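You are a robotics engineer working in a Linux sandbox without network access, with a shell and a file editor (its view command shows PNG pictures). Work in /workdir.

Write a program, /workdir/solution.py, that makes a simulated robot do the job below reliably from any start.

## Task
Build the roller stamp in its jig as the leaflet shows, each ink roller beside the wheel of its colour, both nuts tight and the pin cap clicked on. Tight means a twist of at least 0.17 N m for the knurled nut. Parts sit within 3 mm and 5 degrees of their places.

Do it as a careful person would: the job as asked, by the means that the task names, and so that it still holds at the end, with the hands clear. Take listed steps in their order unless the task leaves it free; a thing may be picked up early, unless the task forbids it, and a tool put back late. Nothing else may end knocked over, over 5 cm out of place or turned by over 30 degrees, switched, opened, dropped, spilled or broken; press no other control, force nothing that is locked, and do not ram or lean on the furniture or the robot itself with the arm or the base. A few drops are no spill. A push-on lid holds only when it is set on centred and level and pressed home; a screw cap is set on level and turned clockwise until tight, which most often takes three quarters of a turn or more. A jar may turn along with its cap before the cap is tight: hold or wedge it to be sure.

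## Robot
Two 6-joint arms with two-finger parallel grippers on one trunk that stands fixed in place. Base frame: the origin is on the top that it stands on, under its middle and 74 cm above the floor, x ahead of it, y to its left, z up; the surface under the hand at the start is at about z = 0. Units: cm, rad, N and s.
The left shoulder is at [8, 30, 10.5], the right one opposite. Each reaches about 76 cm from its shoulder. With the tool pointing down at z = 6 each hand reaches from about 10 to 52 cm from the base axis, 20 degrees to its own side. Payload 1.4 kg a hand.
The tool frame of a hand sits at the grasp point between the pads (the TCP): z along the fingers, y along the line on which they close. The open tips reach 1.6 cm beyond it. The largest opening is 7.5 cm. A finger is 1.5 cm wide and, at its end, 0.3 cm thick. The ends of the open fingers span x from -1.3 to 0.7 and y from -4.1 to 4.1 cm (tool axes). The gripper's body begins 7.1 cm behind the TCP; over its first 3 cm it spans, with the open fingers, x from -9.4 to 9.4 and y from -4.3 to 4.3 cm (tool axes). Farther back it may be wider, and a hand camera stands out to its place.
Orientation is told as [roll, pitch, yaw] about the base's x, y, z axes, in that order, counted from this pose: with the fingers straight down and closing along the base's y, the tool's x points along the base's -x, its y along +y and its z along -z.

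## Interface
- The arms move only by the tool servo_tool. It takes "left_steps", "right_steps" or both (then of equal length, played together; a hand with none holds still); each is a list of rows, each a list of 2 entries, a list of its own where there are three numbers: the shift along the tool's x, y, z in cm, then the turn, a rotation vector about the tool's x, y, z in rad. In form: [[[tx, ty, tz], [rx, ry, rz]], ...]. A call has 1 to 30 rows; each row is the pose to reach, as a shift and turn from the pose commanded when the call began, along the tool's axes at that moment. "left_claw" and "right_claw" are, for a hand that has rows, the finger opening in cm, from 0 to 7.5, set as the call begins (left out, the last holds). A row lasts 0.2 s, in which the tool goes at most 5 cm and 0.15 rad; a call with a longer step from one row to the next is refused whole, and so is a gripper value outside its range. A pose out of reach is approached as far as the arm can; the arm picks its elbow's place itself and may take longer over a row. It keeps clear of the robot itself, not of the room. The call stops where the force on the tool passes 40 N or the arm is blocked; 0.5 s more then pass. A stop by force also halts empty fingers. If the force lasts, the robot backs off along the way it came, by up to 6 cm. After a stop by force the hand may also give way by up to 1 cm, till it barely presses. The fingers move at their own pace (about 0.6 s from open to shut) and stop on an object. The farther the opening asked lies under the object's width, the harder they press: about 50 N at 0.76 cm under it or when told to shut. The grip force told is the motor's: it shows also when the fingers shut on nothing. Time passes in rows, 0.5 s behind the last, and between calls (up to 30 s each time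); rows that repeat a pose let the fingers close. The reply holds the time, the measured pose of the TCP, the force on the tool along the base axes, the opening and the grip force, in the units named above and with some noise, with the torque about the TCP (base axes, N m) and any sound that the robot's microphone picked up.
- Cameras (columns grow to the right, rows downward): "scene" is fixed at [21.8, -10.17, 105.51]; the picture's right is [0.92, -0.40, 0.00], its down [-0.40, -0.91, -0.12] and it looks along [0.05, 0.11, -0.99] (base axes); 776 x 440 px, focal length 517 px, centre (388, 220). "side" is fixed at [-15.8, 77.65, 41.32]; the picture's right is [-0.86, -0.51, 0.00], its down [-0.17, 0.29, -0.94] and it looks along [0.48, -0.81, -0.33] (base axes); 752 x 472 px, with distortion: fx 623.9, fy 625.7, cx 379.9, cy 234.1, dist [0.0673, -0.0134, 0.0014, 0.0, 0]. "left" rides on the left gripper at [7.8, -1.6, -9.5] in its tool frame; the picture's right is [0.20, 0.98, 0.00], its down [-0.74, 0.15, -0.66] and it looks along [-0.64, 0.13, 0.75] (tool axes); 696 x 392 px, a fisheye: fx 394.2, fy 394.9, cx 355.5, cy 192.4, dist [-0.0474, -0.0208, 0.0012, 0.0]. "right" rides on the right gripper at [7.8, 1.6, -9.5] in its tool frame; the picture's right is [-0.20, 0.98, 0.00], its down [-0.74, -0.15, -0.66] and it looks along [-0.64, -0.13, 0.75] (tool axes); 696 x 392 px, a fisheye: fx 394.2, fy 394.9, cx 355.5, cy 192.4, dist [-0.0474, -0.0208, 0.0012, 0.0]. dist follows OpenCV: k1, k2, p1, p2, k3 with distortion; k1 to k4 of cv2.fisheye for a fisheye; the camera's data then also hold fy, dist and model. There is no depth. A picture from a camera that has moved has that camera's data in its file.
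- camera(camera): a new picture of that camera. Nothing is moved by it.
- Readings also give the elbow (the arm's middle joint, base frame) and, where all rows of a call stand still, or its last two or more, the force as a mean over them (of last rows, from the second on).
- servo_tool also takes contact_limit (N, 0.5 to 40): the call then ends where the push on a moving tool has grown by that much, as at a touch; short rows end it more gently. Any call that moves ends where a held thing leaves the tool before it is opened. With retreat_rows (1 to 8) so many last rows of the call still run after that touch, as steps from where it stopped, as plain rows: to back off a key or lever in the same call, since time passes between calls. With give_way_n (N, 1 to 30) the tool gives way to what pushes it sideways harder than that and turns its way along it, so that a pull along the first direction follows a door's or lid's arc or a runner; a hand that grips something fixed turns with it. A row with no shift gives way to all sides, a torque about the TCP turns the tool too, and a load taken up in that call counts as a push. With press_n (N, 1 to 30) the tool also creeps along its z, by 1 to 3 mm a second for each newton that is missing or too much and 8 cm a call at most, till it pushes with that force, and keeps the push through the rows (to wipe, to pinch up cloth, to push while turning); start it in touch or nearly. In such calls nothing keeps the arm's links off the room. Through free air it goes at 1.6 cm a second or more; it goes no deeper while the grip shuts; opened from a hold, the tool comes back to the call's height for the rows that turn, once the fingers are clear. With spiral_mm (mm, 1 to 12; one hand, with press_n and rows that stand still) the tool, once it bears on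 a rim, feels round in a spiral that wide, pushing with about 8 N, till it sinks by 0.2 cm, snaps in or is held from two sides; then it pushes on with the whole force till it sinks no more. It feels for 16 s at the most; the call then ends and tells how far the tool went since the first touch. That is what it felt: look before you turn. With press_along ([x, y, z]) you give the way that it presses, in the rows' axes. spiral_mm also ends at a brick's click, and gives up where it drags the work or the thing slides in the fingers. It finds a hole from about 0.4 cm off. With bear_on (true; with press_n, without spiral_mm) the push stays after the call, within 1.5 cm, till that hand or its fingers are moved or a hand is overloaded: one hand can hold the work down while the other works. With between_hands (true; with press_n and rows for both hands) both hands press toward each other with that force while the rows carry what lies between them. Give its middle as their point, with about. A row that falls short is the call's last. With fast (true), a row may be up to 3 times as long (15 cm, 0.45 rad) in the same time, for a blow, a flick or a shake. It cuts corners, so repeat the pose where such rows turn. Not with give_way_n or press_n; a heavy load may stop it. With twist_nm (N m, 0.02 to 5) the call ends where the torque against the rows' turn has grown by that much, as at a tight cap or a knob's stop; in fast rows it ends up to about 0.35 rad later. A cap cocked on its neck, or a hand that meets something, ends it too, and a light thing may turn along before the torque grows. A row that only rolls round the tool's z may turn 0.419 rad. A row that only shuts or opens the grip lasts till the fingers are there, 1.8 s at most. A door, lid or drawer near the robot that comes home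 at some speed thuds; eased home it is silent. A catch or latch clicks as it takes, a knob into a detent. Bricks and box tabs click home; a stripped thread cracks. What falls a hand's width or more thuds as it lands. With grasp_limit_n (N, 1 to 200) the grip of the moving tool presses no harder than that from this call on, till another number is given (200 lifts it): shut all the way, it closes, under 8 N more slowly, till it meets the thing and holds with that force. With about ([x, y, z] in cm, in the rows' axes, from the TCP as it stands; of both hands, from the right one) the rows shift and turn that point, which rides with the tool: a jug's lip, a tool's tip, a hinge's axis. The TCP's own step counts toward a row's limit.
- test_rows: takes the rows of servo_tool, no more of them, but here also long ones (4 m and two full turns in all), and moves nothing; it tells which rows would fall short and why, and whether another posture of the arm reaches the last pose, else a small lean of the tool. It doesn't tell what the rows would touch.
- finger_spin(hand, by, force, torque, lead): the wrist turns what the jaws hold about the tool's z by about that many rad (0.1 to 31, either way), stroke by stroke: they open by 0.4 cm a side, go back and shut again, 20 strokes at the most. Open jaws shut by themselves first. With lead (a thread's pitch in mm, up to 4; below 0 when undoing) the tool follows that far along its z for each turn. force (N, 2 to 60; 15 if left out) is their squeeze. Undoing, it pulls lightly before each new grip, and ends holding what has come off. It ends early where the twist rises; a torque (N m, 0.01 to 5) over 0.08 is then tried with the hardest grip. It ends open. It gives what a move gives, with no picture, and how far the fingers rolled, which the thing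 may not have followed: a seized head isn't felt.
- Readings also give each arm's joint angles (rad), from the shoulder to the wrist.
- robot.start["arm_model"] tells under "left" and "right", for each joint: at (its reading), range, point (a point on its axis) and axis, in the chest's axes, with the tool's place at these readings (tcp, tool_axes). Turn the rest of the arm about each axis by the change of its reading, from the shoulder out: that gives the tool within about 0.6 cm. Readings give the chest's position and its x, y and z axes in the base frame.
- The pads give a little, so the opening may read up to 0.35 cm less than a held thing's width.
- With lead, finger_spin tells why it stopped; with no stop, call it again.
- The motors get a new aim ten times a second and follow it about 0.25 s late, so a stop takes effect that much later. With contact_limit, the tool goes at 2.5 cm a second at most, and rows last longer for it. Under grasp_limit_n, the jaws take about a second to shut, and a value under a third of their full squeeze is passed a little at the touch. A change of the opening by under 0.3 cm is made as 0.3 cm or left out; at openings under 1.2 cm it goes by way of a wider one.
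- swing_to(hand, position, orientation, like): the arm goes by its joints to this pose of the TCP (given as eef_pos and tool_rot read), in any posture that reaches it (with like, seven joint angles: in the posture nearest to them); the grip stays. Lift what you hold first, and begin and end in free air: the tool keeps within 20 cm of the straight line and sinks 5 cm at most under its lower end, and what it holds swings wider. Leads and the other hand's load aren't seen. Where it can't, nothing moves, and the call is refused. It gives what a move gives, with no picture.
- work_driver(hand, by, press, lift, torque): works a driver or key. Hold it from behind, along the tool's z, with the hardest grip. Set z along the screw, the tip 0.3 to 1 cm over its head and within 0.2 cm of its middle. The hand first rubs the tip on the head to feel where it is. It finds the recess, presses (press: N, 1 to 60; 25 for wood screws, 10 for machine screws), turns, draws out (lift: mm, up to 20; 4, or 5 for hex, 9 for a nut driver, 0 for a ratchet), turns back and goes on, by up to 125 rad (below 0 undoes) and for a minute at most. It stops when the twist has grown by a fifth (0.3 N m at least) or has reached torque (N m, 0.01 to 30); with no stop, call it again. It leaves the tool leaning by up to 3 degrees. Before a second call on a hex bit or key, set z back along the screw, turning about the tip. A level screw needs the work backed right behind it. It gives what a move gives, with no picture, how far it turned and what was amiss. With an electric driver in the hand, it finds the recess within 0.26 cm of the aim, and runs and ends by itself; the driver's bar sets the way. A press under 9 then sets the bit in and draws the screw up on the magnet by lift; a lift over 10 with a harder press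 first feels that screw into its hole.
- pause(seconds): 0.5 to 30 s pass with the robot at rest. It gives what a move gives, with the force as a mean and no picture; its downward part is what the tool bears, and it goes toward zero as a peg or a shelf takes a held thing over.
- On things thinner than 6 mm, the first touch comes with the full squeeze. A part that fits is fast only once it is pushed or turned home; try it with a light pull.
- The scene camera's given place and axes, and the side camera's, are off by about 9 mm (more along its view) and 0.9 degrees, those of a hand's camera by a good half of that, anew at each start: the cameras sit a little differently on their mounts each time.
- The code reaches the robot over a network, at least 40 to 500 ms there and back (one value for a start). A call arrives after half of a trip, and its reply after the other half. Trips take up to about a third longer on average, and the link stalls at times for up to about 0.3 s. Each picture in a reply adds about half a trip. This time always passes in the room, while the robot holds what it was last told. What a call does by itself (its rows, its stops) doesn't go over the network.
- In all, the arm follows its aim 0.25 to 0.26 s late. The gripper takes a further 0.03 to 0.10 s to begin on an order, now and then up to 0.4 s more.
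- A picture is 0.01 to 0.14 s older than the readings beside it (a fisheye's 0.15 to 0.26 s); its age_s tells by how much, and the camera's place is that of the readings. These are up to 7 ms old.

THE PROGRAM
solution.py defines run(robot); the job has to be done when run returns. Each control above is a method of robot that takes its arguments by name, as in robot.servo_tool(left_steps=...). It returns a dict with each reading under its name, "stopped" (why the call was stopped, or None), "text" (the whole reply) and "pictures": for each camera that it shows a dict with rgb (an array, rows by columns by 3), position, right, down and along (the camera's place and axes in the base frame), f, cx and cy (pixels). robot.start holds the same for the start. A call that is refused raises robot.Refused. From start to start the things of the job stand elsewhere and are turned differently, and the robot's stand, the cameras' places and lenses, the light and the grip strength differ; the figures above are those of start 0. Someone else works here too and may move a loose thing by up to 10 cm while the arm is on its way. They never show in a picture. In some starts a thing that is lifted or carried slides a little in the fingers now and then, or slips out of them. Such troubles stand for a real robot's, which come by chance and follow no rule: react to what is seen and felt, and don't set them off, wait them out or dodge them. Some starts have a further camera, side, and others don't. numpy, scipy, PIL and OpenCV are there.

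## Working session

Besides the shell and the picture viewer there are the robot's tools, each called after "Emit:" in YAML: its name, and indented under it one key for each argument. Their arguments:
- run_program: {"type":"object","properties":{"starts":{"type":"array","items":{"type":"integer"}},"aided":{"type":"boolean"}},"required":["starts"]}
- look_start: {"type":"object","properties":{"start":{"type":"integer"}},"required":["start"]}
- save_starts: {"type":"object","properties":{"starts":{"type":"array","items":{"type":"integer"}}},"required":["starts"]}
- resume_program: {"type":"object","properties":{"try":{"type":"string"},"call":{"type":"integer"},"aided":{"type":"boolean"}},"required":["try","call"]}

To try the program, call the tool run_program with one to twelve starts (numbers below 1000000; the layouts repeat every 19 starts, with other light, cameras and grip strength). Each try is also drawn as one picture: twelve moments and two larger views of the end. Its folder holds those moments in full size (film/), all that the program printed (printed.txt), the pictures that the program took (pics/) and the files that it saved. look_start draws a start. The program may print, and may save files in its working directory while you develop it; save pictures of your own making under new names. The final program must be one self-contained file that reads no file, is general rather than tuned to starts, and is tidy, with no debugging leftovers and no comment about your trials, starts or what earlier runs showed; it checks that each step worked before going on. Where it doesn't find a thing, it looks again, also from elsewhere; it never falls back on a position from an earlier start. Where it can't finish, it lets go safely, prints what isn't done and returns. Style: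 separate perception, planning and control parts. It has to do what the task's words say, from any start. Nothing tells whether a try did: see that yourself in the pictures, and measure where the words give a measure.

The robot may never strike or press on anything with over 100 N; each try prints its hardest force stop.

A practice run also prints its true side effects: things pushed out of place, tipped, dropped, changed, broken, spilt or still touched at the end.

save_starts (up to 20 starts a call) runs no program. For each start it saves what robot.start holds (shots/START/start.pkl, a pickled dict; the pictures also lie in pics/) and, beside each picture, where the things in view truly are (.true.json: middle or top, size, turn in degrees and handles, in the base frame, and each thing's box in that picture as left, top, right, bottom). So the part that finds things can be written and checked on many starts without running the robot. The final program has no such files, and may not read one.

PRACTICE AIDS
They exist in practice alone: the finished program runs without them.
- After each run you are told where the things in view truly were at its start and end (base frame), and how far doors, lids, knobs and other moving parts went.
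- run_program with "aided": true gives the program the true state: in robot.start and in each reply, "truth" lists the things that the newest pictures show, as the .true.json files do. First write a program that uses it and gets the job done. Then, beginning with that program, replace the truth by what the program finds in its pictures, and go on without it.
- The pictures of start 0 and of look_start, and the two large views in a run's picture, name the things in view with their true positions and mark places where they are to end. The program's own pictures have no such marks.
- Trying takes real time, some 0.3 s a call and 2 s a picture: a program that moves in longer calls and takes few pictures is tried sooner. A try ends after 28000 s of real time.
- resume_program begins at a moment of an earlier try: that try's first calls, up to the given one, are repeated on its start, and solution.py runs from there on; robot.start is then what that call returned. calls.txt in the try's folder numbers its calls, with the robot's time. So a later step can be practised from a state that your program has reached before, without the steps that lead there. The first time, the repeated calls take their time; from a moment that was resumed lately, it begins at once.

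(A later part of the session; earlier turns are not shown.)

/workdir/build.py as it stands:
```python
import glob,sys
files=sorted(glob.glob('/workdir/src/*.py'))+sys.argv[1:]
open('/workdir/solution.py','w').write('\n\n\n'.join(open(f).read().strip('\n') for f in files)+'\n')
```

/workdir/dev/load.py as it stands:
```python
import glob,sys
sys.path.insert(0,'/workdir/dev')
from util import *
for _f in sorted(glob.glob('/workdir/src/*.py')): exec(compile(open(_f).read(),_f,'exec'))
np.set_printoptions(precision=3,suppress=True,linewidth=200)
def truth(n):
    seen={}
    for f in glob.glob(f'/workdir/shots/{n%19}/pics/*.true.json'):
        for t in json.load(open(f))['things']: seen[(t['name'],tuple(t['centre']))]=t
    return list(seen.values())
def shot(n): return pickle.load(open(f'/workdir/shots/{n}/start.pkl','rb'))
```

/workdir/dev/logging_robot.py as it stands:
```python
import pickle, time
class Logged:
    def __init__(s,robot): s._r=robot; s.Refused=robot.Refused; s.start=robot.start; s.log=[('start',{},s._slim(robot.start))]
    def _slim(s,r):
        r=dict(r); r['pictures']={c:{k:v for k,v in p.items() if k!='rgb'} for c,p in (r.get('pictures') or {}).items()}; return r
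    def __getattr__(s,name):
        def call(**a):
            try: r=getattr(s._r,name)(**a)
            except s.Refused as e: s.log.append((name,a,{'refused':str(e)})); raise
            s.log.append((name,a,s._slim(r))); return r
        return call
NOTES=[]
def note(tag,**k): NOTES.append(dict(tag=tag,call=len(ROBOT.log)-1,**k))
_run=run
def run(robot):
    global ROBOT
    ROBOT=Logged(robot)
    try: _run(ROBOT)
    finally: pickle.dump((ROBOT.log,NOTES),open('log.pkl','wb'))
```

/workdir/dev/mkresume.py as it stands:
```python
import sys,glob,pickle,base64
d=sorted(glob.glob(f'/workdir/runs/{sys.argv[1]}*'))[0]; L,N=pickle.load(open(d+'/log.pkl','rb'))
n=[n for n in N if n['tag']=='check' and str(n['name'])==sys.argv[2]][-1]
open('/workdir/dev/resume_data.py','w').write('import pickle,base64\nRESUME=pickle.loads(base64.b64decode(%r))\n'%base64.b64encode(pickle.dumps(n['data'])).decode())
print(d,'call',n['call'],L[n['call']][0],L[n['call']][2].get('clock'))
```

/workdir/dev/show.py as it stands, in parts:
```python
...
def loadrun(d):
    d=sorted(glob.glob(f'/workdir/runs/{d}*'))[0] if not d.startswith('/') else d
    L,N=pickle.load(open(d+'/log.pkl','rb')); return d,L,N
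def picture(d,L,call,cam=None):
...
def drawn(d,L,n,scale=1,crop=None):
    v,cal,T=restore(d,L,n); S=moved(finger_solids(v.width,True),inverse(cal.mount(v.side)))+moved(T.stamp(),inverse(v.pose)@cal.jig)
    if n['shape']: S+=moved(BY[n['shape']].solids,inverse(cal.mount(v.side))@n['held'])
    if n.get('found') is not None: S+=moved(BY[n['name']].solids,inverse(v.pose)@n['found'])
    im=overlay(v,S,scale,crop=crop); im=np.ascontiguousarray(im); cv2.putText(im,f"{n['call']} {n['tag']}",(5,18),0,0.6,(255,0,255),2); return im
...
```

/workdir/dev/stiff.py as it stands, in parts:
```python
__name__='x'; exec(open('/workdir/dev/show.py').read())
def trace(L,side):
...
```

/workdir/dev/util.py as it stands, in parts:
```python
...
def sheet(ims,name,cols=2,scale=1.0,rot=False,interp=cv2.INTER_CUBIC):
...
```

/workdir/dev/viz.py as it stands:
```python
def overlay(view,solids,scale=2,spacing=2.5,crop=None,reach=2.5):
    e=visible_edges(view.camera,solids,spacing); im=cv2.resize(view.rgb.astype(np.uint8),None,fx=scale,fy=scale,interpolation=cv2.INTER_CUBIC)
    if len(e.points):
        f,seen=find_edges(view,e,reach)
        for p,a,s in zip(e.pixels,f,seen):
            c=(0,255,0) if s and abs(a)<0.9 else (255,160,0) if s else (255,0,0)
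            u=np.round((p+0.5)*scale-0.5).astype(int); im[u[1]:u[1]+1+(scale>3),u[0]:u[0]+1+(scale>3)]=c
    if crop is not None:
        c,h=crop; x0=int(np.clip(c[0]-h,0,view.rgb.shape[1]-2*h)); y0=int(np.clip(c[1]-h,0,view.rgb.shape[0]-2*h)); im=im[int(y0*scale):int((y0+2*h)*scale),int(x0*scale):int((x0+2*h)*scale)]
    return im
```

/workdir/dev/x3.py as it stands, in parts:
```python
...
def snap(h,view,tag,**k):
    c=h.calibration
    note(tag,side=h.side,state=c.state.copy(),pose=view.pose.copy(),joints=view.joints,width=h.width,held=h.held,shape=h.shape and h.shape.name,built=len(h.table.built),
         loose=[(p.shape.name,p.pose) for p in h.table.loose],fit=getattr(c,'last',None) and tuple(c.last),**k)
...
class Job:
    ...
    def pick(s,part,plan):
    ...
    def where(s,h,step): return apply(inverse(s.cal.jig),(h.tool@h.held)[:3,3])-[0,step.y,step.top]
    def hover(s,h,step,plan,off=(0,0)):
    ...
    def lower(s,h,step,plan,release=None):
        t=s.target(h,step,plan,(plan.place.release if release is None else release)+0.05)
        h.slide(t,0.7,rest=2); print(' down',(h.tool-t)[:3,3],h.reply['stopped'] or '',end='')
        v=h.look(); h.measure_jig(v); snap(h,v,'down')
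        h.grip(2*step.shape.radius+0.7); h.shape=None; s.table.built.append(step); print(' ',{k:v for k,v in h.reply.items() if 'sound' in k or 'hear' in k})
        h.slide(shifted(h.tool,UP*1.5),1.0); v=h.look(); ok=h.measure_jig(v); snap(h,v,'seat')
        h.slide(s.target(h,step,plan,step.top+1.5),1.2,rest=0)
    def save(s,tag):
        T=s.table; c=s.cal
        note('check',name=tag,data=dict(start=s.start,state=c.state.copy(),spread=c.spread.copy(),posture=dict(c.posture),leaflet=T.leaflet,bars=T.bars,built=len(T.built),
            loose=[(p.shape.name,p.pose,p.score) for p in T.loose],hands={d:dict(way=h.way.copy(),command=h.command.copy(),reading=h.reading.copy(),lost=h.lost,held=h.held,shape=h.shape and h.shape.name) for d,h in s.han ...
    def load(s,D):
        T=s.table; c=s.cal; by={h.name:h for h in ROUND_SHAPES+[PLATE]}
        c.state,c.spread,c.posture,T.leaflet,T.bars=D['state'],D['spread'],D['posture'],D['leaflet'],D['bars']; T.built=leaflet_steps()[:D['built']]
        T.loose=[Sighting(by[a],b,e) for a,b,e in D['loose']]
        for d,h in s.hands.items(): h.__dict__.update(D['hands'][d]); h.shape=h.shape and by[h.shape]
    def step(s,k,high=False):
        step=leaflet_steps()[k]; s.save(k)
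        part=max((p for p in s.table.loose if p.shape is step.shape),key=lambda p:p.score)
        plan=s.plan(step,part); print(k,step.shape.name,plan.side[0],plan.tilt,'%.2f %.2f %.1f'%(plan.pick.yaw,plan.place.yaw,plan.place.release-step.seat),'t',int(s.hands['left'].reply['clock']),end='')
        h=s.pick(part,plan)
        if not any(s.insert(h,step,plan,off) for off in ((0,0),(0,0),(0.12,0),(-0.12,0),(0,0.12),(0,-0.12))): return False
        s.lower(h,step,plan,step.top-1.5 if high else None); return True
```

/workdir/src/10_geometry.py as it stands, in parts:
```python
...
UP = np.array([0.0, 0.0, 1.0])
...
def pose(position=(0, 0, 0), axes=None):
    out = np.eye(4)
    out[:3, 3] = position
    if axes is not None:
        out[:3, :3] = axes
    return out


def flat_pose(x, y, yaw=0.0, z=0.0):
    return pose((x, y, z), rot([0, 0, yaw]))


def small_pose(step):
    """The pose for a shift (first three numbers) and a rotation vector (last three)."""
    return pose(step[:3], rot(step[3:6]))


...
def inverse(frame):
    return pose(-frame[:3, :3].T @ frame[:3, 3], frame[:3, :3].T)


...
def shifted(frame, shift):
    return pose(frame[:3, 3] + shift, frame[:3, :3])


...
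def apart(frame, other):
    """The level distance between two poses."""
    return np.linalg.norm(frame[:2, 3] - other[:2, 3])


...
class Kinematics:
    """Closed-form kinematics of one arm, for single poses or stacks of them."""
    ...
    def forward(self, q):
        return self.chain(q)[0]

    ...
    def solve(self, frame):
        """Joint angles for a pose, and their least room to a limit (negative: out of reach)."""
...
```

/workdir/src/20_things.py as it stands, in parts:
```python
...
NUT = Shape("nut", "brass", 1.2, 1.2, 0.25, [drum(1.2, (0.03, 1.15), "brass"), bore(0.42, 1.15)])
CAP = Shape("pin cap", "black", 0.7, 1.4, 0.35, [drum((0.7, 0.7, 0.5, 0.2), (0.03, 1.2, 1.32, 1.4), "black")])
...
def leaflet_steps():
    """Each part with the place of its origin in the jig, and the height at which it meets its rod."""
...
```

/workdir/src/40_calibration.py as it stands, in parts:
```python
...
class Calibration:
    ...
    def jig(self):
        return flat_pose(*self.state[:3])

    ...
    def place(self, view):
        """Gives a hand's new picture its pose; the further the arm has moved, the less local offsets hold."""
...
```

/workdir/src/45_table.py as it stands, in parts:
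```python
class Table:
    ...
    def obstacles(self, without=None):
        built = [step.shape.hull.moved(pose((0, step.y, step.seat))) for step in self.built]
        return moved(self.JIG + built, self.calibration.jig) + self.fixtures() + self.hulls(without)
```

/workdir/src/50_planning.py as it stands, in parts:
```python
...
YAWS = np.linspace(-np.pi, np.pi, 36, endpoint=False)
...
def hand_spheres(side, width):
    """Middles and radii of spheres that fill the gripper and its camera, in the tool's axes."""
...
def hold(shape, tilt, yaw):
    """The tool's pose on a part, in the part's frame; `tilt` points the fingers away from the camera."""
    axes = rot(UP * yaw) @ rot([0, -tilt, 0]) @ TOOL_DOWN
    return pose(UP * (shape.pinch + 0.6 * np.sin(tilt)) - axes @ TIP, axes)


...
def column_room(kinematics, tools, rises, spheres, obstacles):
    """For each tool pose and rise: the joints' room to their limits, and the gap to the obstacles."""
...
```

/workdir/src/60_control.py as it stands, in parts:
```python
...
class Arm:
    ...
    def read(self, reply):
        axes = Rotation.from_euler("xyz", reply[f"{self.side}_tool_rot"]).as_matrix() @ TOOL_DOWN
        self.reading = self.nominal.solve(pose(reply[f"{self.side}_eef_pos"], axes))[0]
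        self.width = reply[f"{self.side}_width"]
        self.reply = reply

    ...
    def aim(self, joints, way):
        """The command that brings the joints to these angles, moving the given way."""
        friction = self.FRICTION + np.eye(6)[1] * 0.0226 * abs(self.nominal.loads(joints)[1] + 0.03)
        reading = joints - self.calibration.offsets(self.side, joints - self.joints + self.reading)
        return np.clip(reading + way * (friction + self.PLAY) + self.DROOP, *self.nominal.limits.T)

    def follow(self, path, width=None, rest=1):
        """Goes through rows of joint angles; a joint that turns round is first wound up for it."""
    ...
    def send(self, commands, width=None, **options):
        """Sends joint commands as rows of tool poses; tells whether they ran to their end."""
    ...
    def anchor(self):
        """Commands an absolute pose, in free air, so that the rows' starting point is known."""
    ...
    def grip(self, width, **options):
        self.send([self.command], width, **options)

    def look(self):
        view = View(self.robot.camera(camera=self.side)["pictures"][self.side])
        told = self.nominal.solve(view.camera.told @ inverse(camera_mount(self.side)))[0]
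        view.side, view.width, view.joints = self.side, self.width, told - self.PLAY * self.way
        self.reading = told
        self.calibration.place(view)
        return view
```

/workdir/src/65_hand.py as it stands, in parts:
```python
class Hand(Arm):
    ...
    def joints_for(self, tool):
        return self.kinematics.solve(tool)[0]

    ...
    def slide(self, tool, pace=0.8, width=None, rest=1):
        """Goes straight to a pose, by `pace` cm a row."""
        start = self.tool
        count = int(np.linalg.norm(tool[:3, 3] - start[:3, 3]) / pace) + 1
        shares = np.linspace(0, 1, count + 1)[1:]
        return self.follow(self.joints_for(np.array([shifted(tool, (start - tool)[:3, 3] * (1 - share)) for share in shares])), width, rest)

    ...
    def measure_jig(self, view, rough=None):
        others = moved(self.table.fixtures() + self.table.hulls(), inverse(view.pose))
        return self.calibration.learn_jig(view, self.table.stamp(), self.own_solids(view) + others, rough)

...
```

View /tmp/a.png

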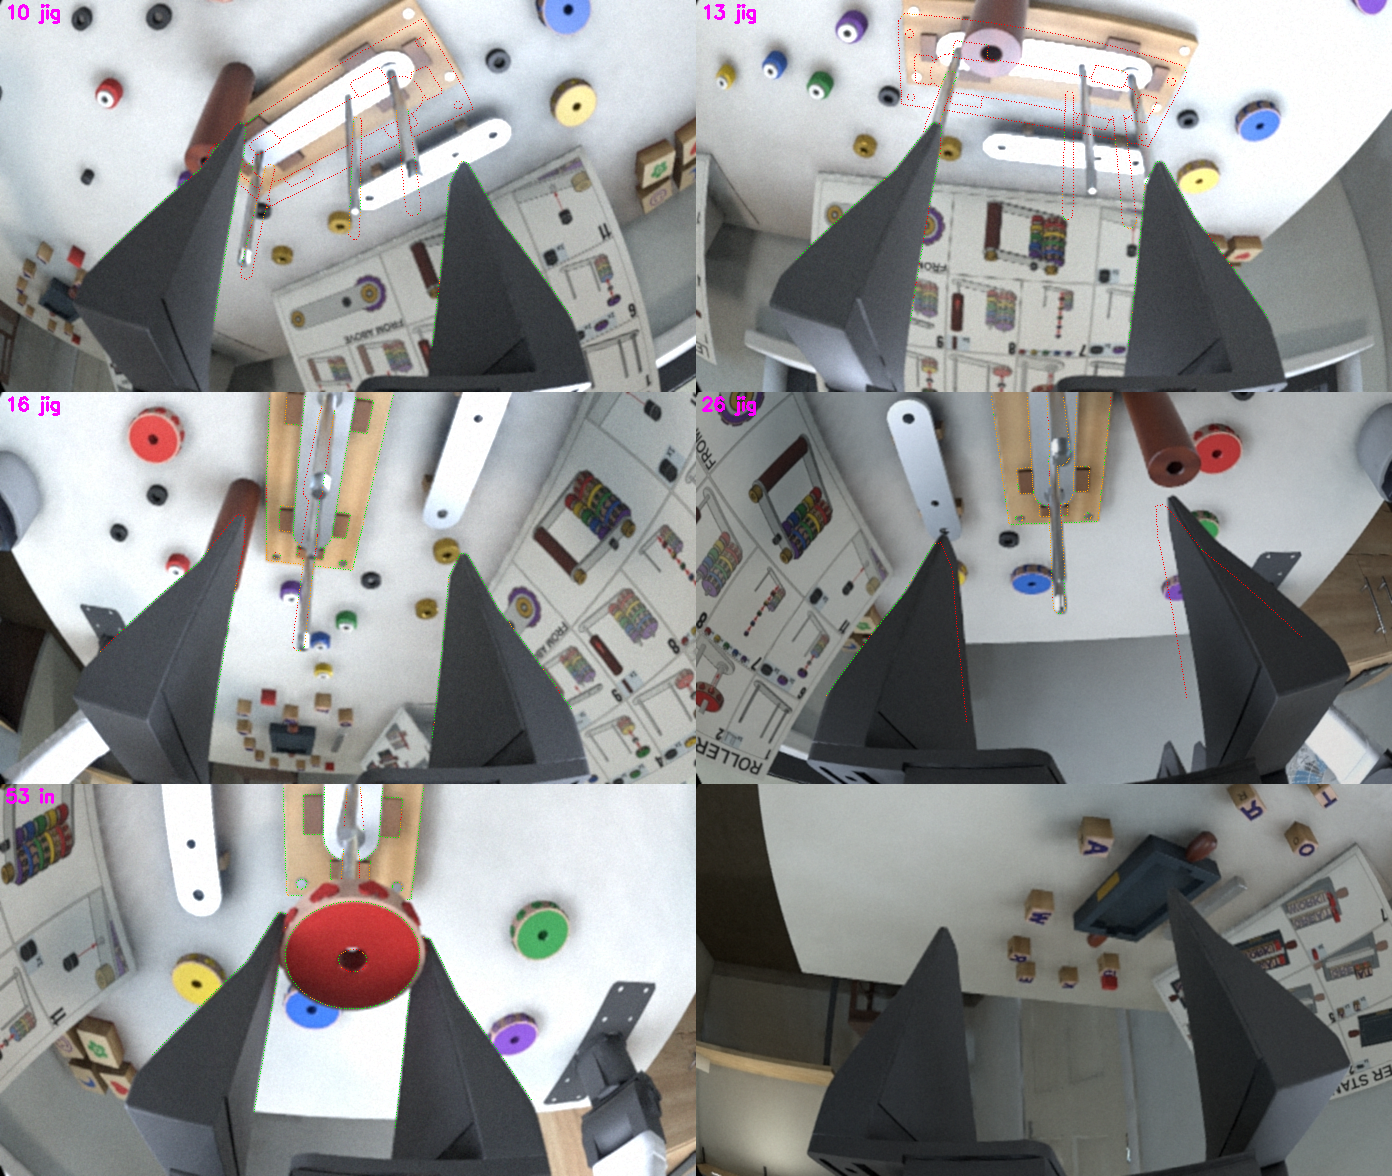

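```bash
cd /workdir && cat > dev/r4.py <<'E'
def sound(r):
    t=r['text']; return [l for l in t.split('\n') if 'sound' in l.lower() or 'heard' in l.lower() or 'click' in l.lower()]
def state(job,h,step):
    r=h.reply; return '%s F%s T%s lag6 %.3f w %.2f g %.0f %s %s'%(job.where(h,step),np.array(r[h.side+'_force']).round(0),np.array(r[h.side+'_torque']),(h.command-h.reading)[5],h.width,r[h.side+'_grip_force'],r['stopped'] or '',sound(r) or '')
def yaw_range(job,h,step,tilt):
    tools=np.array([job.cal.jig@pose((0,step.y,0))@hold(step.shape,tilt,y) for y in YAWS])
    room,gaps=column_room(h.kinematics,tools,[step.top+0.5,step.seat],hand_spheres(h.side,3.2),job.table.obstacles())
    ok=(room.min(1)>0.06)&(gaps.min(1)>0.1); return YAWS[ok].min(),YAWS[ok].max()
def run(robot):
    job=Job(robot); step=leaflet_steps()[16]
    print([(p.shape.name,p.pose[:2,3],round(p.score,2)) for p in job.table.loose])
    part=min((p for p in job.table.loose if p.shape is NUT),key=lambda p:apart(p.pose,job.cal.jig))
    plan=job.plan(step,part,('right',),(0.45,)); h=job.hands['right']; lo,hi=yaw_range(job,h,step,plan.tilt); print(plan,lo,hi)
    plan=plan._replace(place=plan.place._replace(yaw=hi))
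    job.pick(part,plan); aim=job.hover(h,step,plan); print()
    job.save('nuthover')
    for z in (0.0,-0.2,-0.4):
        h.slide(aim(step.top+z),0.2,rest=3); print('set',z,state(job,h,step))
    v=h.look(); snap(h,v,'nut')
    z=job.where(h,step)[2]+step.top-0.15
    at=lambda yaw,z:job.cal.jig@flat_pose(0,step.y,yaw,z)@inverse(h.held)
    h.grip(0.0,grasp_limit_n=10)
    for k in range(14):
        for a,b in ((hi,(hi+lo)/2),((hi+lo)/2,lo)):
            h.follow(h.joints_for(np.array([at(y,z) for y in np.linspace(a,b,11)[1:]])),rest=2); print(k,'%.2f'%b,state(job,h,step))
        z=min(z,job.where(h,step)[2]+step.top-0.03)
        h.grip(3.2); v=h.look(); snap(h,v,'nut')
        h.follow(h.joints_for(np.array([at(y,z+0.1) for y in np.linspace(lo,hi+0.05,16)[1:]]+[at(hi,z+0.05)])))
        h.grip(0.0); job.save('stroke%d'%k)
E
python3 dev/mkresume.py 010_start15 16 && python3 build.py dev/x3.py dev/resume_data.py dev/r4.py dev/logging_robot.py && tail -3 runs/010_start15/calls.txt
```

```text
/workdir/runs/010_start15 call 448 servo_tool 802.2
446 800.5 s servo_tool
447 800.8 s camera
448 802.2 s servo_tool
```

Emit:
resume_program:
  try: "runs/010_start15"
  call: 448

```text
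start 15: the program ran to its end; ended at 1048 s after 107 calls; force stops 0; side effects: roller nut1 is still touched; picture: runs/011_start15/film.png
truly, at the start (base frame, cm): red picture wheel middle [23.0, 14.5, 0.6], turned -114.0 degrees; red ink roller middle [27.7, -23.9, 1.0], turned -59.0 degrees; yellow picture wheel middle [38.0, 21.1, 0.6], turned -112.0 degrees; spacer ring middle [20.2, -12.3, 0.4], turned -88.0 degrees; yellow ink roller middle [38.0, -22.2, 1.0], turned -4.0 degrees; green picture wheel middle [27.4, 27.6, 0.6], turned -3.0 degrees; spacer ring middle [16.7, -7.7, 0.4], turned -169.0 degrees; green ink roller middle [38.0, -13.9, 1.0], turned 85.0 degrees; blue picture wheel middle [38.5, 31.8, 0.6], turned -8.0 degrees; spacer ring middle [19.3, 0.5, 0.4], turned 107.0 degrees; blue ink roller middle [7.8, -3.4, 1.0], turned 110.0 degrees; purple picture wheel middle [17.1, 27.5, 0.6], turned 99.0 degrees; spacer ring middle [26.4, -3.1, 0.4], turned -86.0 degrees; purple ink roller middle [30.0, -13.1, 1.0], turned -163.0 degrees; wooden grip middle [45.1, -22.3, 4.8], turned 8.0 degrees; side plate middle [44.0, 7.0, 1.3], turned -90.0 degrees
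truly, at the end (base frame, cm): red picture wheel middle [34.1, 9.2, 2.6], turned -28.0 degrees; red ink roller middle [34.1, 5.5, 2.6], turned 71.0 degrees; yellow picture wheel middle [34.1, 9.1, 4.4], turned -114.0 degrees; spacer ring middle [34.1, 9.1, 3.5], turned -43.0 degrees; yellow ink roller middle [34.1, 5.5, 4.4], turned 66.0 degrees; green picture wheel middle [34.1, 9.1, 6.3], turned 87.0 degrees; spacer ring middle [34.1, 9.1, 5.4], turned 79.0 degrees; green ink roller middle [34.1, 5.5, 6.3], turned 103.0 degrees; blue picture wheel middle [34.1, 9.2, 8.2], turned -28.0 degrees; spacer ring middle [34.1, 9.2, 7.3], turned 156.0 degrees; blue ink roller middle [34.1, 5.5, 8.2], turned 47.0 degrees; purple picture wheel middle [34.1, 9.2, 10.1], turned 138.0 degrees; spacer ring middle [34.1, 9.2, 9.1], turned 152.0 degrees; purple ink roller middle [34.1, 5.5, 10.1], turned 162.0 degrees; wooden grip middle [34.0, -3.3, 6.4], turned 37.0 degrees; side plate middle [34.1, 3.0, 11.2], turned -91.0 degrees
-0.16  0.   -0.11] F[3. 3. 8.] T[-0.14  0.13 -0.1 ] lag6 -0.022 w 2.25 g 59  
0 0.96 [-0.08 -0.   -0.02] F[6. 7. 3.] T[-0.08  0.06  0.13] lag6 0.023 w 2.31 g 12  
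0 0.17 [-0.13  0.09 -0.09] F[-5. -9. -5.] T[-0.01 -0.03  0.12] lag6 0.027 w 2.31 g 12  
1 0.96 [-0.03  0.02 -0.03] F[5. 8. 4.] T[-0.08  0.03  0.12] lag6 0.023 w 2.42 g 6  
1 0.17 [-0.14  0.1  -0.11] F[-5. -9.  0.] T[ 0.03 -0.01  0.15] lag6 0.021 w 2.42 g 6  
2 0.96 [-0.07  0.03 -0.02] F[6. 8. 3.] T[-0.13  0.03  0.14] lag6 0.025 w 2.33 g 7  
2 0.17 [-0.12  0.11 -0.09] F[ -5. -10.   0.] T[0.   0.02 0.12] lag6 0.025 w 2.33 g 7  
3 0.96 [-0.13 -0.08 -0.07] F[6. 8. 3.] T[-0.11  0.02  0.13] lag6 0.024 w 2.37 g 12  
3 0.17 [-0.2   0.1  -0.15] F[ -5. -10.   0.] T[ 0.1  -0.03  0.12] lag6 0.025 w 2.37 g 12  
4 0.96 [-0.08  0.   -0.  ] F[6. 6. 2.] T[-0.06  0.05  0.1 ] lag6 0.021 w 2.33 g 9  
4 0.17 [-0.14  0.11 -0.09] F[ -5. -10.  -0.] T[0.04 0.01 0.13] lag6 0.026 w 2.33 g 9  
5 0.96 [-0.06  0.01 -0.07] F[6. 8. 4.] T[-0.07  0.03  0.11] lag6 0.020 w 2.37 g 12  
5 0.17 [-0.1   0.13 -0.15] F[ -4. -10.  -1.] T[ 0.05 -0.03  0.1 ] lag6 0.024 w 2.37 g 12  
6 0.96 [-0.03 -0.01 -0.02] F[7. 7. 3.] T[-0.11  0.03  0.13] lag6 0.021 w 2.35 g 10  
6 0.17 [-0.16  0.13 -0.09] F[ -6. -10.   0.] T[0.   0.02 0.09] lag6 0.022 w 2.33 g 10  
7 0.96 [-0.03  0.    0.01] F[6. 8. 4.] T[-0.09  0.06  0.1 ] lag6 0.023 w 2.35 g 12  
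7 0.17 [-0.12  0.12 -0.06] F[ -5. -10.   1.] T[0.11 0.02 0.12] lag6 0.026 w 2.35 g 11  
8 0.96 [-0.05  0.03 -0.01] F[6. 8. 5.] T[-0.08  0.08  0.09] lag6 0.021 w 2.37 g 7  
8 0.17 [-0.11  0.11 -0.08] F[ -5. -10.   0.] T[0.03 0.04 0.1 ] lag6 0.022 w 2.37 g 7  
9 0.96 [-0.06 -0.05  0.05] F[6. 8. 4.] T[-0.09  0.04  0.12] lag6 0.027 w 2.31 g 9  
9 0.17 [-0.16  0.11 -0.01] F[ -5. -10.   0.] T[0.08 0.04 0.09] lag6 0.023 w 2.31 g 9  
10 0.96 [0.05 0.04 0.06] F[5. 7. 4.] T[-0.1   0.06  0.11] lag6 0.023 w 2.37 g 12  
10 0.17 [-0.09  0.11  0.01] F[-4. -9. -0.] T[-0.04 -0.01  0.11] lag6 0.031 w 2.37 g 12  
11 0.96 [ 0.04  0.08 -0.09] F[7. 7. 3.] T[-0.14  0.01  0.11] lag6 0.022 w 2.31 g 12  
11 0.17 [-0.    0.13 -0.18] F[-4. -9.  0.] T[ 0.01 -0.05  0.11] lag6 0.027 w 2.31 g 13  
12 0.96 [-0.1   0.01 -0.06] F[7. 7. 2.] T[-0.07  0.03  0.11] lag6 0.018 w 2.39 g 6  
12 0.17 [-0.13  0.1  -0.1 ] F[ -4. -10.  -0.] T[ 0.03 -0.04  0.09] lag6 0.025 w 2.39 g 7  
13 0.96 [-0.04  0.07 -0.01] F[6. 7. 4.] T[-0.03  0.01  0.11] lag6 0.023 w 2.31 g 6  
13 0.17 [-0.02  0.11 -0.07] F[ -4. -10.  -0.] T[0.06 0.03 0.1 ] lag6 0.023 w 2.31 g 6
```

```bash
cd /workdir && head -12 runs/011_start15/printed.txt | cut -c1-400 && python3 - <<'E'
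exec(open('dev/show.py').read().split("if __name__")[0])
def loadrun(d):
    d=sorted(glob.glob(f'/workdir/runs/{d}*'))[0]; L,N=pickle.load(open(d+'/log.pkl','rb'))
    c=[n for n in N if n['tag']=='check']
    if c: L[0]=(L[0][0],L[0][1],c[0]['data']['start'])
    return d,L,N
d,L,N=loadrun('011_start15')
print(L[-1][2].keys()); print(L[-1][2]['text'])
ns=[n for n in N if n['tag'] in('hover','nut')]
sheet([drawn(d,L,n,2.5,((350,150),80)) for n in ns[:4]+ns[-4:]],'/tmp/a.png',4)
E
python3 - <<'E'
s=open('/workdir/dev/show.py').read()
s=s.replace("L,N=pickle.load(open(d+'/log.pkl','rb')); return d,L,N","L,N=pickle.load(open(d+'/log.pkl','rb')); c=[n for n in N if n['tag']=='check']\n    if c: L[0]=(L[0][0],L[0][1],c[0]['data']['start'])\n    return d,L,N")
open('/workdir/dev/show.py','w').write(s)
E
```

```text
[('pin cap', array([ 22.73, -17.34]), 0.95), ('nut', array([ 54.98, -16.61]), 0.77), ('nut', array([ 43.49, -14.01]), 0.76), ('nut', array([44.94, -7.15]), 0.74), ('spacer', array([  7.98, -21.21]), 0.71), ('spacer', array([ 37.52, -54.09]), 0.71), ('pin cap', array([ 70.38, -44.62]), 0.64), ('red roller', array([61.19, 39.71]), 0.6)]
Plan(cost=np.float64(2.181166654632328), side='right', tilt=0.45, pick=Pick(cost=np.float64(0.06772430869965118), yaw=np.float64(0.5235987755982987), opening=4.0), place=Place(cost=np.float64(0.3134423459326768), yaw=np.float64(1.2217304763960302), release=np.float64(11.6))) 0.17453292519943275 1.7453292519943293
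  0.78/102  0.85/108 err [-0.09  0.07 -0.01] w 2.25 1 0.64/56
  hov 1 0.68/73 1 0.75/65 [-0.04 -0.01 -0.01] k 0 [-0.03  0.04  0.32]
set 0.0 [-0.04 -0.02 -0.01] F[7. 9. 5.] T[-0.15 -0.04  0.02] lag6 0.017 w 2.25 g 59  
set -0.2 [-0.1  -0.02 -0.01] F[7. 8. 4.] T[-0.04  0.09  0.1 ] lag6 0.014 w 2.25 g 59  
set -0.4 [-0.16  0.   -0.11] F[3. 3. 8.] T[-0.14  0.13 -0.1 ] lag6 -0.022 w 2.25 g 59  
0 0.96 [-0.08 -0.   -0.02] F[6. 7. 3.] T[-0.08  0.06  0.13] lag6 0.023 w 2.31 g 12  
0 0.17 [-0.13  0.09 -0.09] F[-5. -9. -5.] T[-0.01 -0.03  0.12] lag6 0.027 w 2.31 g 12  
1 0.96 [-0.03  0.02 -0.03] F[5. 8. 4.] T[-0.08  0.03  0.12] lag6 0.023 w 2.42 g 6  
1 0.17 [-0.14  0.1  -0.11] F[-5. -9.  0.] T[ 0.03 -0.01  0.15] lag6 0.021 w 2.42 g 6  
2 0.96 [-0.07  0.03 -0.02] F[6. 8. 3.] T[-0.13  0.03  0.14] lag6 0.025 w 2.33 g 7  
dict_keys(['stopped', 'text', 'clock', 'left_eef_pos', 'left_tool_rot', 'left_force', 'left_mean force', 'left_torque', 'left_width', 'left_grip_force', 'left_joint angles', 'left_elbow', 'right_eef_pos', 'right_tool_rot', 'right_force', 'right_mean force', 'right_torque', 'right_width', 'right_grip_force', 'right_joint angles', 'right_elbow', "right joints allow a turn about the tool's z of", 'chest position', 'chest axes', 'pictures'])
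clock: 1047.5
left_eef_pos: [14.97, 44.42, 18.85]
left_tool_rot: [0.009, -0.473, 0.997]
left_force: [0.1, 0.2, 0.3]
left_mean force: [0.05, 0.21, 0.25]
left_torque: [-0.06, 0.01, -0.01]
left_width: 3.86
left_grip_force: 0.1
left_joint angles: [-1.009, -0.611, 0.0, 2.009, 1.269, 1.574, -0.01]
left_elbow: [-1.01, 18.93, 32.1]
right_eef_pos: [33.89, 8.94, 14.81]
right_tool_rot: [-0.014, -0.459, 1.723]
right_force: [1.9, 1.7, -0.8]
right_mean force: [4.31, 4.28, 1.75]
right_torque: [0.01, -0.02, 0.04]
right_width: 2.37
right_grip_force: 12.4
right_joint angles: [0.901, 0.696, 0.0, 0.798, 1.312, 1.25, -0.764]
right_elbow: [17.82, -15.2, 30.8]
right joints allow a turn about the tool's z of: [2.967, -1.222]
chest position: [-0.0, -0.01, 10.51]
chest axes: [[1.0, 0.0, 0.0], [0.0, 1.0, 0.0], [0.0, 0.0, 1.0]]
```

View /tmp/a.png

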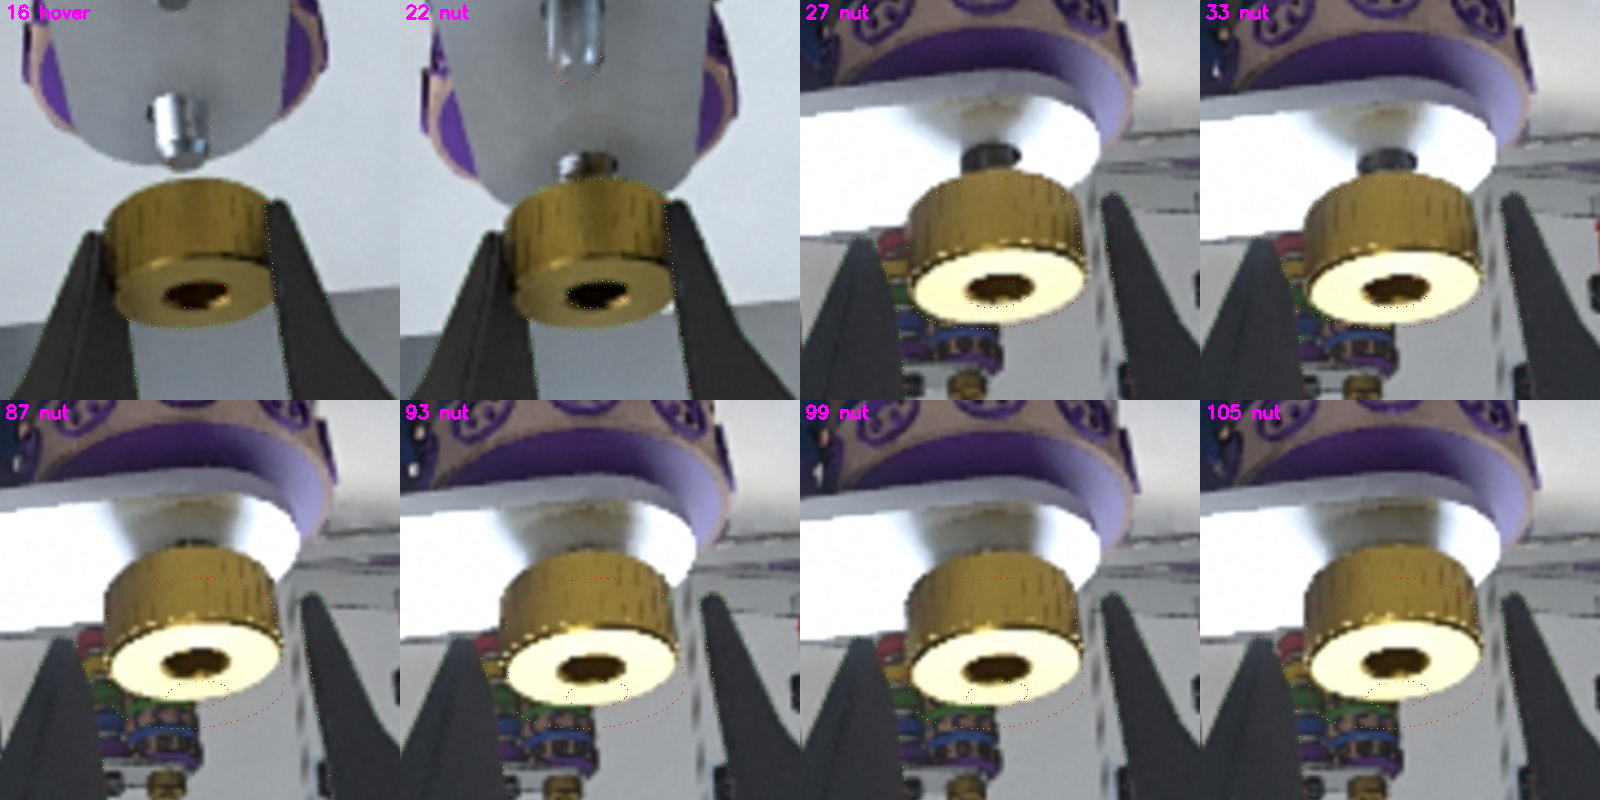

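```bash
cd /workdir && head -2 runs/011_start15/calls.txt; tail -2 runs/011_start15/calls.txt; python3 - <<'E'
s=open('dev/r4.py').read()
open('dev/nutlib.py','w').write(s[:s.index('def run(robot)')].replace("def sound(r):\n    t=r['text']; return [l for l in t.split('\\n') if 'sound' in l.lower() or 'heard' in l.lower() or 'click' in l.lower()]","def sound(r):\n    return [l for l in r['text'].split('\\n') if not l.startswith(('left','right','clock','chest'))]"))
open('dev/r5.py','w').write('''def run(robot):
    job=Job(robot); step=leaflet_steps()[16]; h=job.hands['right']; lo,hi=0.1745,1.745
    h.held=inverse(hold(NUT,0.45,0)); z=11.8
    at=lambda yaw,z:job.cal.jig@flat_pose(0,step.y,yaw,z)@inverse(h.held)
    def back():
        h.grip(3.2); v=h.look(); h.measure_jig(v); snap(h,v,'nut')
        h.follow(h.joints_for(np.array([at(y,z+0.05) for y in np.linspace(lo,hi+0.05,14)[1:]]+[at(hi,z+0.05)])))
    h.grip(3.2); h.follow([h.joints_for(at(hi,z))])
    for k,force in enumerate([10]*9+[15,20,30,45,200]):
        h.grip(0.0,grasp_limit_n=force); job.save('s%d'%k); out=[]
        ys=np.linspace(hi,lo,3) if k<8 else np.r_[hi,hi-0.05,hi-0.1,hi-0.15,hi-0.2,hi-0.3,hi-0.4,hi-0.6,hi-0.9]
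        for a,b in zip(ys,ys[1:]):
            h.follow(h.joints_for(np.array([at(y,z) for y in np.linspace(a,b,int((a-b)/0.1)+2)[1:]])),rest=2)
            out.append('%.2f/%.3f%s'%(h.reply['right_torque'][2],(h.command-h.reading)[5],sound(h.reply) or ''))
        print(k,'g%.0f'%h.reply['right_grip_force'],*out,job.where(h,step)); z=max(z-0.031,11.6); back()
''')
E
python3 dev/mkresume.py 011_start15 stroke13 && python3 build.py dev/x3.py dev/resume_data.py dev/nutlib.py dev/r5.py dev/logging_robot.py
```

```text
1 5.1 s servo_tool
2 6.1 s swing_to
554 1045.4 s servo_tool
555 1047.5 s servo_tool
/workdir/runs/011_start15 call 107 servo_tool 1047.5
```

Emit:
resume_program:
  try: "runs/011_start15"
  call: 555

```text
start 15: the program ran to its end; ended at 1282 s after 122 calls; force stops 0; side effects: none; picture: runs/012_start15/film.png
truly, at the start (base frame, cm): red picture wheel middle [23.0, 14.5, 0.6], turned -114.0 degrees; red ink roller middle [27.7, -23.9, 1.0], turned -59.0 degrees; yellow picture wheel middle [38.0, 21.1, 0.6], turned -112.0 degrees; spacer ring middle [20.2, -12.3, 0.4], turned -88.0 degrees; yellow ink roller middle [38.0, -22.2, 1.0], turned -4.0 degrees; green picture wheel middle [27.4, 27.6, 0.6], turned -3.0 degrees; spacer ring middle [16.7, -7.7, 0.4], turned -169.0 degrees; green ink roller middle [38.0, -13.9, 1.0], turned 85.0 degrees; blue picture wheel middle [38.5, 31.8, 0.6], turned -8.0 degrees; spacer ring middle [19.3, 0.5, 0.4], turned 107.0 degrees; blue ink roller middle [7.8, -3.4, 1.0], turned 110.0 degrees; purple picture wheel middle [17.1, 27.5, 0.6], turned 99.0 degrees; spacer ring middle [26.4, -3.1, 0.4], turned -86.0 degrees; purple ink roller middle [30.0, -13.1, 1.0], turned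 -163.0 degrees; wooden grip middle [45.1, -22.3, 4.8], turned 8.0 degrees; side plate middle [44.0, 7.0, 1.3], turned -90.0 degrees
truly, at the end (base frame, cm): red picture wheel middle [34.1, 9.2, 2.5], turned -28.0 degrees; red ink roller middle [34.1, 5.5, 2.5], turned 71.0 degrees; yellow picture wheel middle [34.1, 9.1, 4.4], turned -114.0 degrees; yellow ink roller middle [34.1, 5.5, 4.4], turned 66.0 degrees; green picture wheel middle [34.1, 9.2, 6.3], turned 87.0 degrees; green ink roller middle [34.1, 5.5, 6.3], turned 103.0 degrees; blue picture wheel middle [34.0, 9.2, 8.2], turned -28.0 degrees; blue ink roller middle [34.1, 5.5, 8.2], turned 47.0 degrees; purple picture wheel middle [34.0, 9.2, 10.1], turned 138.0 degrees; wooden grip middle [34.0, -3.3, 6.4], turned 37.0 degrees; side plate middle [34.1, 3.0, 11.2], turned -91.0 degrees; knurled nut middle [34.1, 9.2, 12.2], turned -115.0 degrees; knurled nut middle [43.9, -14.3, 0.6], turned -43.0 degrees; pin cap middle [23.1, -17.3, 0.7], turned -74.0 degrees; roller frame middle [34.0, 2.9, 6.8], turned -91.0 degrees; roller stamp leaflet middle [60.6, 0.9, 13.3], turned -90.0 degrees
0 g7 0.12/0.024 0.13/0.019 [-0.08  0.11 -0.38]
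1 g12 0.16/0.023 0.12/0.027 [ 0.06  0.06 -0.36]
2 g7 0.11/0.022 0.12/0.022 [ 0.02  0.05 -0.41]
3 g12 0.11/0.026 0.11/0.025 [ 0.03  0.01 -0.41]
4 g12 0.13/0.026 0.10/0.027 [-0.02  0.05 -0.39]
5 g11 0.13/0.027 0.11/0.032 [-0.01  0.02 -0.5 ]
6 g11 0.14/0.027 0.20/0.039 [-0.07  0.   -0.57]
7 g7 0.16/0.026 0.08/0.021 [ 0.06  0.09 -0.62]
8 g10 0.17/0.027 0.14/0.024 0.11/0.022 0.14/0.025 0.06/0.017 0.23/0.029 0.23/0.032 0.13/0.018 [ 0.04  0.09 -0.6 ]
9 g14 0.17/0.031 0.20/0.032 0.18/0.026 0.14/0.023 0.09/0.017 0.26/0.037 0.27/0.031 0.13/0.024 [-0.01  0.14 -0.53]
10 g21 0.25/0.036 0.20/0.031 0.20/0.025 0.15/0.026 0.12/0.020 0.16/0.028 0.31/0.048 0.23/0.034 [ 0.03  0.15 -0.34]
11 g34 0.36/0.046 0.35/0.048 0.40/0.049 0.37/0.050 0.32/0.047 0.26/0.040 0.18/0.032 0.38/0.054 [-0.03  0.06 -0.58]
12 g45 0.44/0.059 0.60/0.069 0.62/0.069 0.55/0.062 0.46/0.058 0.38/0.048 0.24/0.033 0.52/0.065 [ 0.17  0.29 -0.38]
13 g59 0.41/0.055 0.72/0.083 0.87/0.094 0.76/0.089 0.63/0.073 0.44/0.052 0.24/0.037 0.67/0.082 [ 0.03  0.21 -0.49]
```

```bash
cd /workdir && cat > dev/r6.py <<'E'
def run(robot):
    job=Job(robot); h=job.hands['right']; h.read(robot.start); h.shape=None; h.command=np.array(COMMAND); S=leaflet_steps(); job.table.built=S[:17]
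    job.table.loose=[p for p in job.table.loose if p.pose[0,3]<50 and p.shape in (NUT,CAP)]
    h.slide(shifted(h.tool,UP*3)); h.anchor(); h.grip(3.2,grasp_limit_n=200)
    step=S[17]; part=[p for p in job.table.loose if p.shape is NUT][0]
    plan=job.plan(step,part,('right',),(0.45,)); lo,hi=yaw_range(job,h,step,plan.tilt); print(lo,hi)
    plan=plan._replace(place=plan.place._replace(yaw=hi))
    job.pick(part,plan); aim=job.hover(h,step,plan,(0.2,0)); print()
    for z in (0.0,-0.2,-0.4):
        h.slide(aim(step.top+z),0.2,rest=3); print('set',z,state(job,h,step))
    v=h.look(); snap(h,v,'nut'); z=12.1
    at=lambda yaw,z,off=0:shifted(job.cal.jig@flat_pose(0,step.y,yaw,z)@inverse(h.held),[off,0,0])
    h.grip(0.0,grasp_limit_n=10)
    for k in range(2):
        h.follow(h.joints_for(np.array([at(y,z,0.2*(k==0)) for y in np.linspace(hi,lo,20)[1:]])),rest=2); print(k,state(job,h,step))
        v=h.look(); snap(h,v,'nut'); h.grip(3.2); v=h.look(); snap(h,v,'nut')
        h.follow(h.joints_for(np.array([at(y,z+0.1) for y in np.linspace(lo,hi+0.05,16)[1:]]+[at(hi,z+0.05)])))
        if not k: h.grip(0.0)
    h.shape=None; job.table.built=S[:18]; h.slide(shifted(h.tool,UP*3)); h.anchor(); h.grip(3.2,grasp_limit_n=200)
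    step=S[18]; part=[p for p in job.table.loose if p.shape is CAP][0]
    plan=job.plan(step,part,('right',),(0.45,)); print(plan.place)
    job.pick(part,plan); aim=job.hover(h,step,plan); print(); job.save('cap')
    for z in (0.0,-0.3,-0.6,-1.0,-1.4,-1.8,-2.4,-3.0,-3.6):
        h.send([h.aim(h.joints_for(aim(step.top+z)),h.way)]*4); print('cap',z,state(job,h,step)); v=h.look(); snap(h,v,'cap',command=h.command.copy(),reading=h.reading.copy())
        if h.reply['stopped'] or sound(h.reply): break
    h.send([h.aim(h.joints_for(aim(step.seat+0.2)),h.way)]*3); h.grip(2.4); v=h.look(); snap(h,v,'cap'); h.shape=None
    h.slide(shifted(h.tool,UP*4)); v=h.look(); snap(h,v,'cap')
E
python3 dev/mkresume.py 012_start15 s13 && python3 - <<'E'
exec(open('/workdir/dev/show.py').read().split("if __name__")[0])
d,L,N=loadrun('012_start15'); n=[n for n in N if n['tag']=='check'][-1]; k=Kinematics(L[0][2],'right'); T=k.forward(n['data']['hands']['right']['command'])
for name,a,r in L[n['call']+1:]:
    if name=='servo_tool': T=T@small_pose(np.ravel(a['right_steps'][-1]))
open('/workdir/dev/resume_data.py','a').write('COMMAND=%r\n'%k.solve(T)[0].tolist()); print(k.solve(T)[0],L[-1][2]['right_joint angles'])
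E
python3 build.py dev/x3.py dev/resume_data.py dev/nutlib.py dev/r6.py dev/logging_robot.py; tail -1 runs/012_start15/calls.txt
```

```text
/workdir/runs/012_start15 call 111 servo_tool 1262.7
[ 0.91   0.644  0.867  1.252  1.268 -0.751] [0.901, 0.679, 0.0, 0.846, 1.272, 1.25, -0.764]
677 1281.6 s servo_tool
```

Emit:
resume_program:
  try: "runs/012_start15"
  call: 677

```text
start 15: the program ran to its end; ended at 1424 s after 82 calls; force stops 0; side effects: none; picture: runs/013_start15/film.png
truly, at the start (base frame, cm): red picture wheel middle [23.0, 14.5, 0.6], turned -114.0 degrees; red ink roller middle [27.7, -23.9, 1.0], turned -59.0 degrees; yellow picture wheel middle [38.0, 21.1, 0.6], turned -112.0 degrees; spacer ring middle [20.2, -12.3, 0.4], turned -88.0 degrees; yellow ink roller middle [38.0, -22.2, 1.0], turned -4.0 degrees; green picture wheel middle [27.4, 27.6, 0.6], turned -3.0 degrees; spacer ring middle [16.7, -7.7, 0.4], turned -169.0 degrees; green ink roller middle [38.0, -13.9, 1.0], turned 85.0 degrees; blue picture wheel middle [38.5, 31.8, 0.6], turned -8.0 degrees; spacer ring middle [19.3, 0.5, 0.4], turned 107.0 degrees; blue ink roller middle [7.8, -3.4, 1.0], turned 110.0 degrees; purple picture wheel middle [17.1, 27.5, 0.6], turned 99.0 degrees; spacer ring middle [26.4, -3.1, 0.4], turned -86.0 degrees; purple ink roller middle [30.0, -13.1, 1.0], turned -163.0 degrees; wooden grip middle [45.1, -22.3, 4.8], turned 8.0 degrees; side plate middle [44.0, 7.0, 1.3], turned -90.0 degrees
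truly, at the end (base frame, cm): red picture wheel middle [34.1, 9.2, 2.5], turned -27.0 degrees; red ink roller middle [34.1, 5.5, 2.5], turned 71.0 degrees; yellow picture wheel middle [34.1, 9.2, 4.4], turned -113.0 degrees; yellow ink roller middle [34.1, 5.5, 4.4], turned 67.0 degrees; green picture wheel middle [34.0, 9.2, 6.3], turned 88.0 degrees; green ink roller middle [34.1, 5.5, 6.3], turned 104.0 degrees; blue picture wheel middle [34.0, 9.2, 8.2], turned -28.0 degrees; blue ink roller middle [34.1, 5.5, 8.2], turned 47.0 degrees; purple picture wheel middle [34.0, 9.2, 10.1], turned 139.0 degrees; wooden grip middle [34.1, -3.3, 6.4], turned 37.0 degrees; side plate middle [34.1, 3.0, 11.2], turned -90.0 degrees; knurled nut middle [34.1, 9.2, 12.2], turned -114.0 degrees; knurled nut middle [34.1, -3.3, 12.8], turned 117.0 degrees; pin cap middle [34.1, 5.6, 12.4], turned 10.0 degrees; roller frame middle [34.1, 3.0, 6.8], turned -90.0 degrees; roller stamp leaflet middle [60.6, 0.9, 13.3], turned -90.0 degrees
-0.5235987755982987 2.0943951023931957
  0.75/101  0.89/107 err [-0.14  0.12 -0.09] w 2.31 1 0.62/66
  hov 1 0.74/87 1 0.86/162 [0.01 0.01 0.  ] k 0 [0.18 0.03 0.36]
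set 0.0 [0.2  0.04 0.05] F[6. 4. 3.] T[-0.01  0.08  0.04] lag6 0.016 w 2.31 g 59  
set -0.2 [ 0.21  0.01 -0.02] F[6. 4. 2.] T[-0.14  0.05 -0.05] lag6 -0.019 w 2.31 g 59  
set -0.4 [ 0.23  0.02 -0.05] F[7. 5. 4.] T[-0.15  0.06 -0.03] lag6 -0.018 w 2.31 g 59  
0 [-0.13  0.05 -0.09] F[-5. -6. -4.] T[0.08 0.03 0.06] lag6 0.017 w 2.35 g 12  
1 [-0.23  0.11 -0.14] F[-4. -7.  0.] T[0.02 0.06 0.12] lag6 0.027 w 2.31 g 14  
Place(cost=np.float64(0.8444171162367976), yaw=np.float64(1.2217304763960302), release=np.float64(11.6))
  1.00/53  1.00/58 err [-0.02  0.01  0.05] w 1.32 1 0.98/44
  hov 1 0.93/40 1 0.74/54 [-0.05 -0.02 -0.07] k 0 [-0.07  0.01  0.37]
cap 0.0 [0.01 0.11 0.06] F[6. 6. 4.] T[-0.06  0.05  0.05] lag6 0.014 w 1.32 g 59  
cap -0.3 [-0.06  0.04 -0.28] F[7. 7. 3.] T[-0.05  0.05  0.07] lag6 0.015 w 1.32 g 59  
cap -0.6 [-0.07 -0.01 -0.54] F[6. 7. 4.] T[-0.09  0.09  0.06] lag6 0.015 w 1.32 g 59  
cap -1.0 [-0.06 -0.   -0.71] F[6. 6. 3.] T[-0.09  0.09  0.08] lag6 0.016 w 1.32 g 59  
cap -1.4 [-0.07  0.02 -0.72] F[6. 6. 5.] T[-0.11  0.1   0.05] lag6 0.015 w 1.32 g 59  
cap -1.8 [-0.07  0.03 -0.75] F[4. 4. 6.] T[-0.07  0.11  0.09] lag6 0.013 w 1.32 g 59  
cap -2.4 [-0.07  0.04 -0.77] F[4. 4. 8.] T[-0.1   0.07  0.08] lag6 0.013 w 1.32 g 59  
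cap -3.0 [-0.07  0.07 -0.79] F[4. 3. 9.] T[-0.06  0.12  0.09] lag6 0.011 w 1.30 g 59  
cap -3.6 [-0.01  0.09 -0.85] F[ 3.  3. 11.] T[-0.12  0.12  0.06] lag6 0.012 w 1.30 g 59
```

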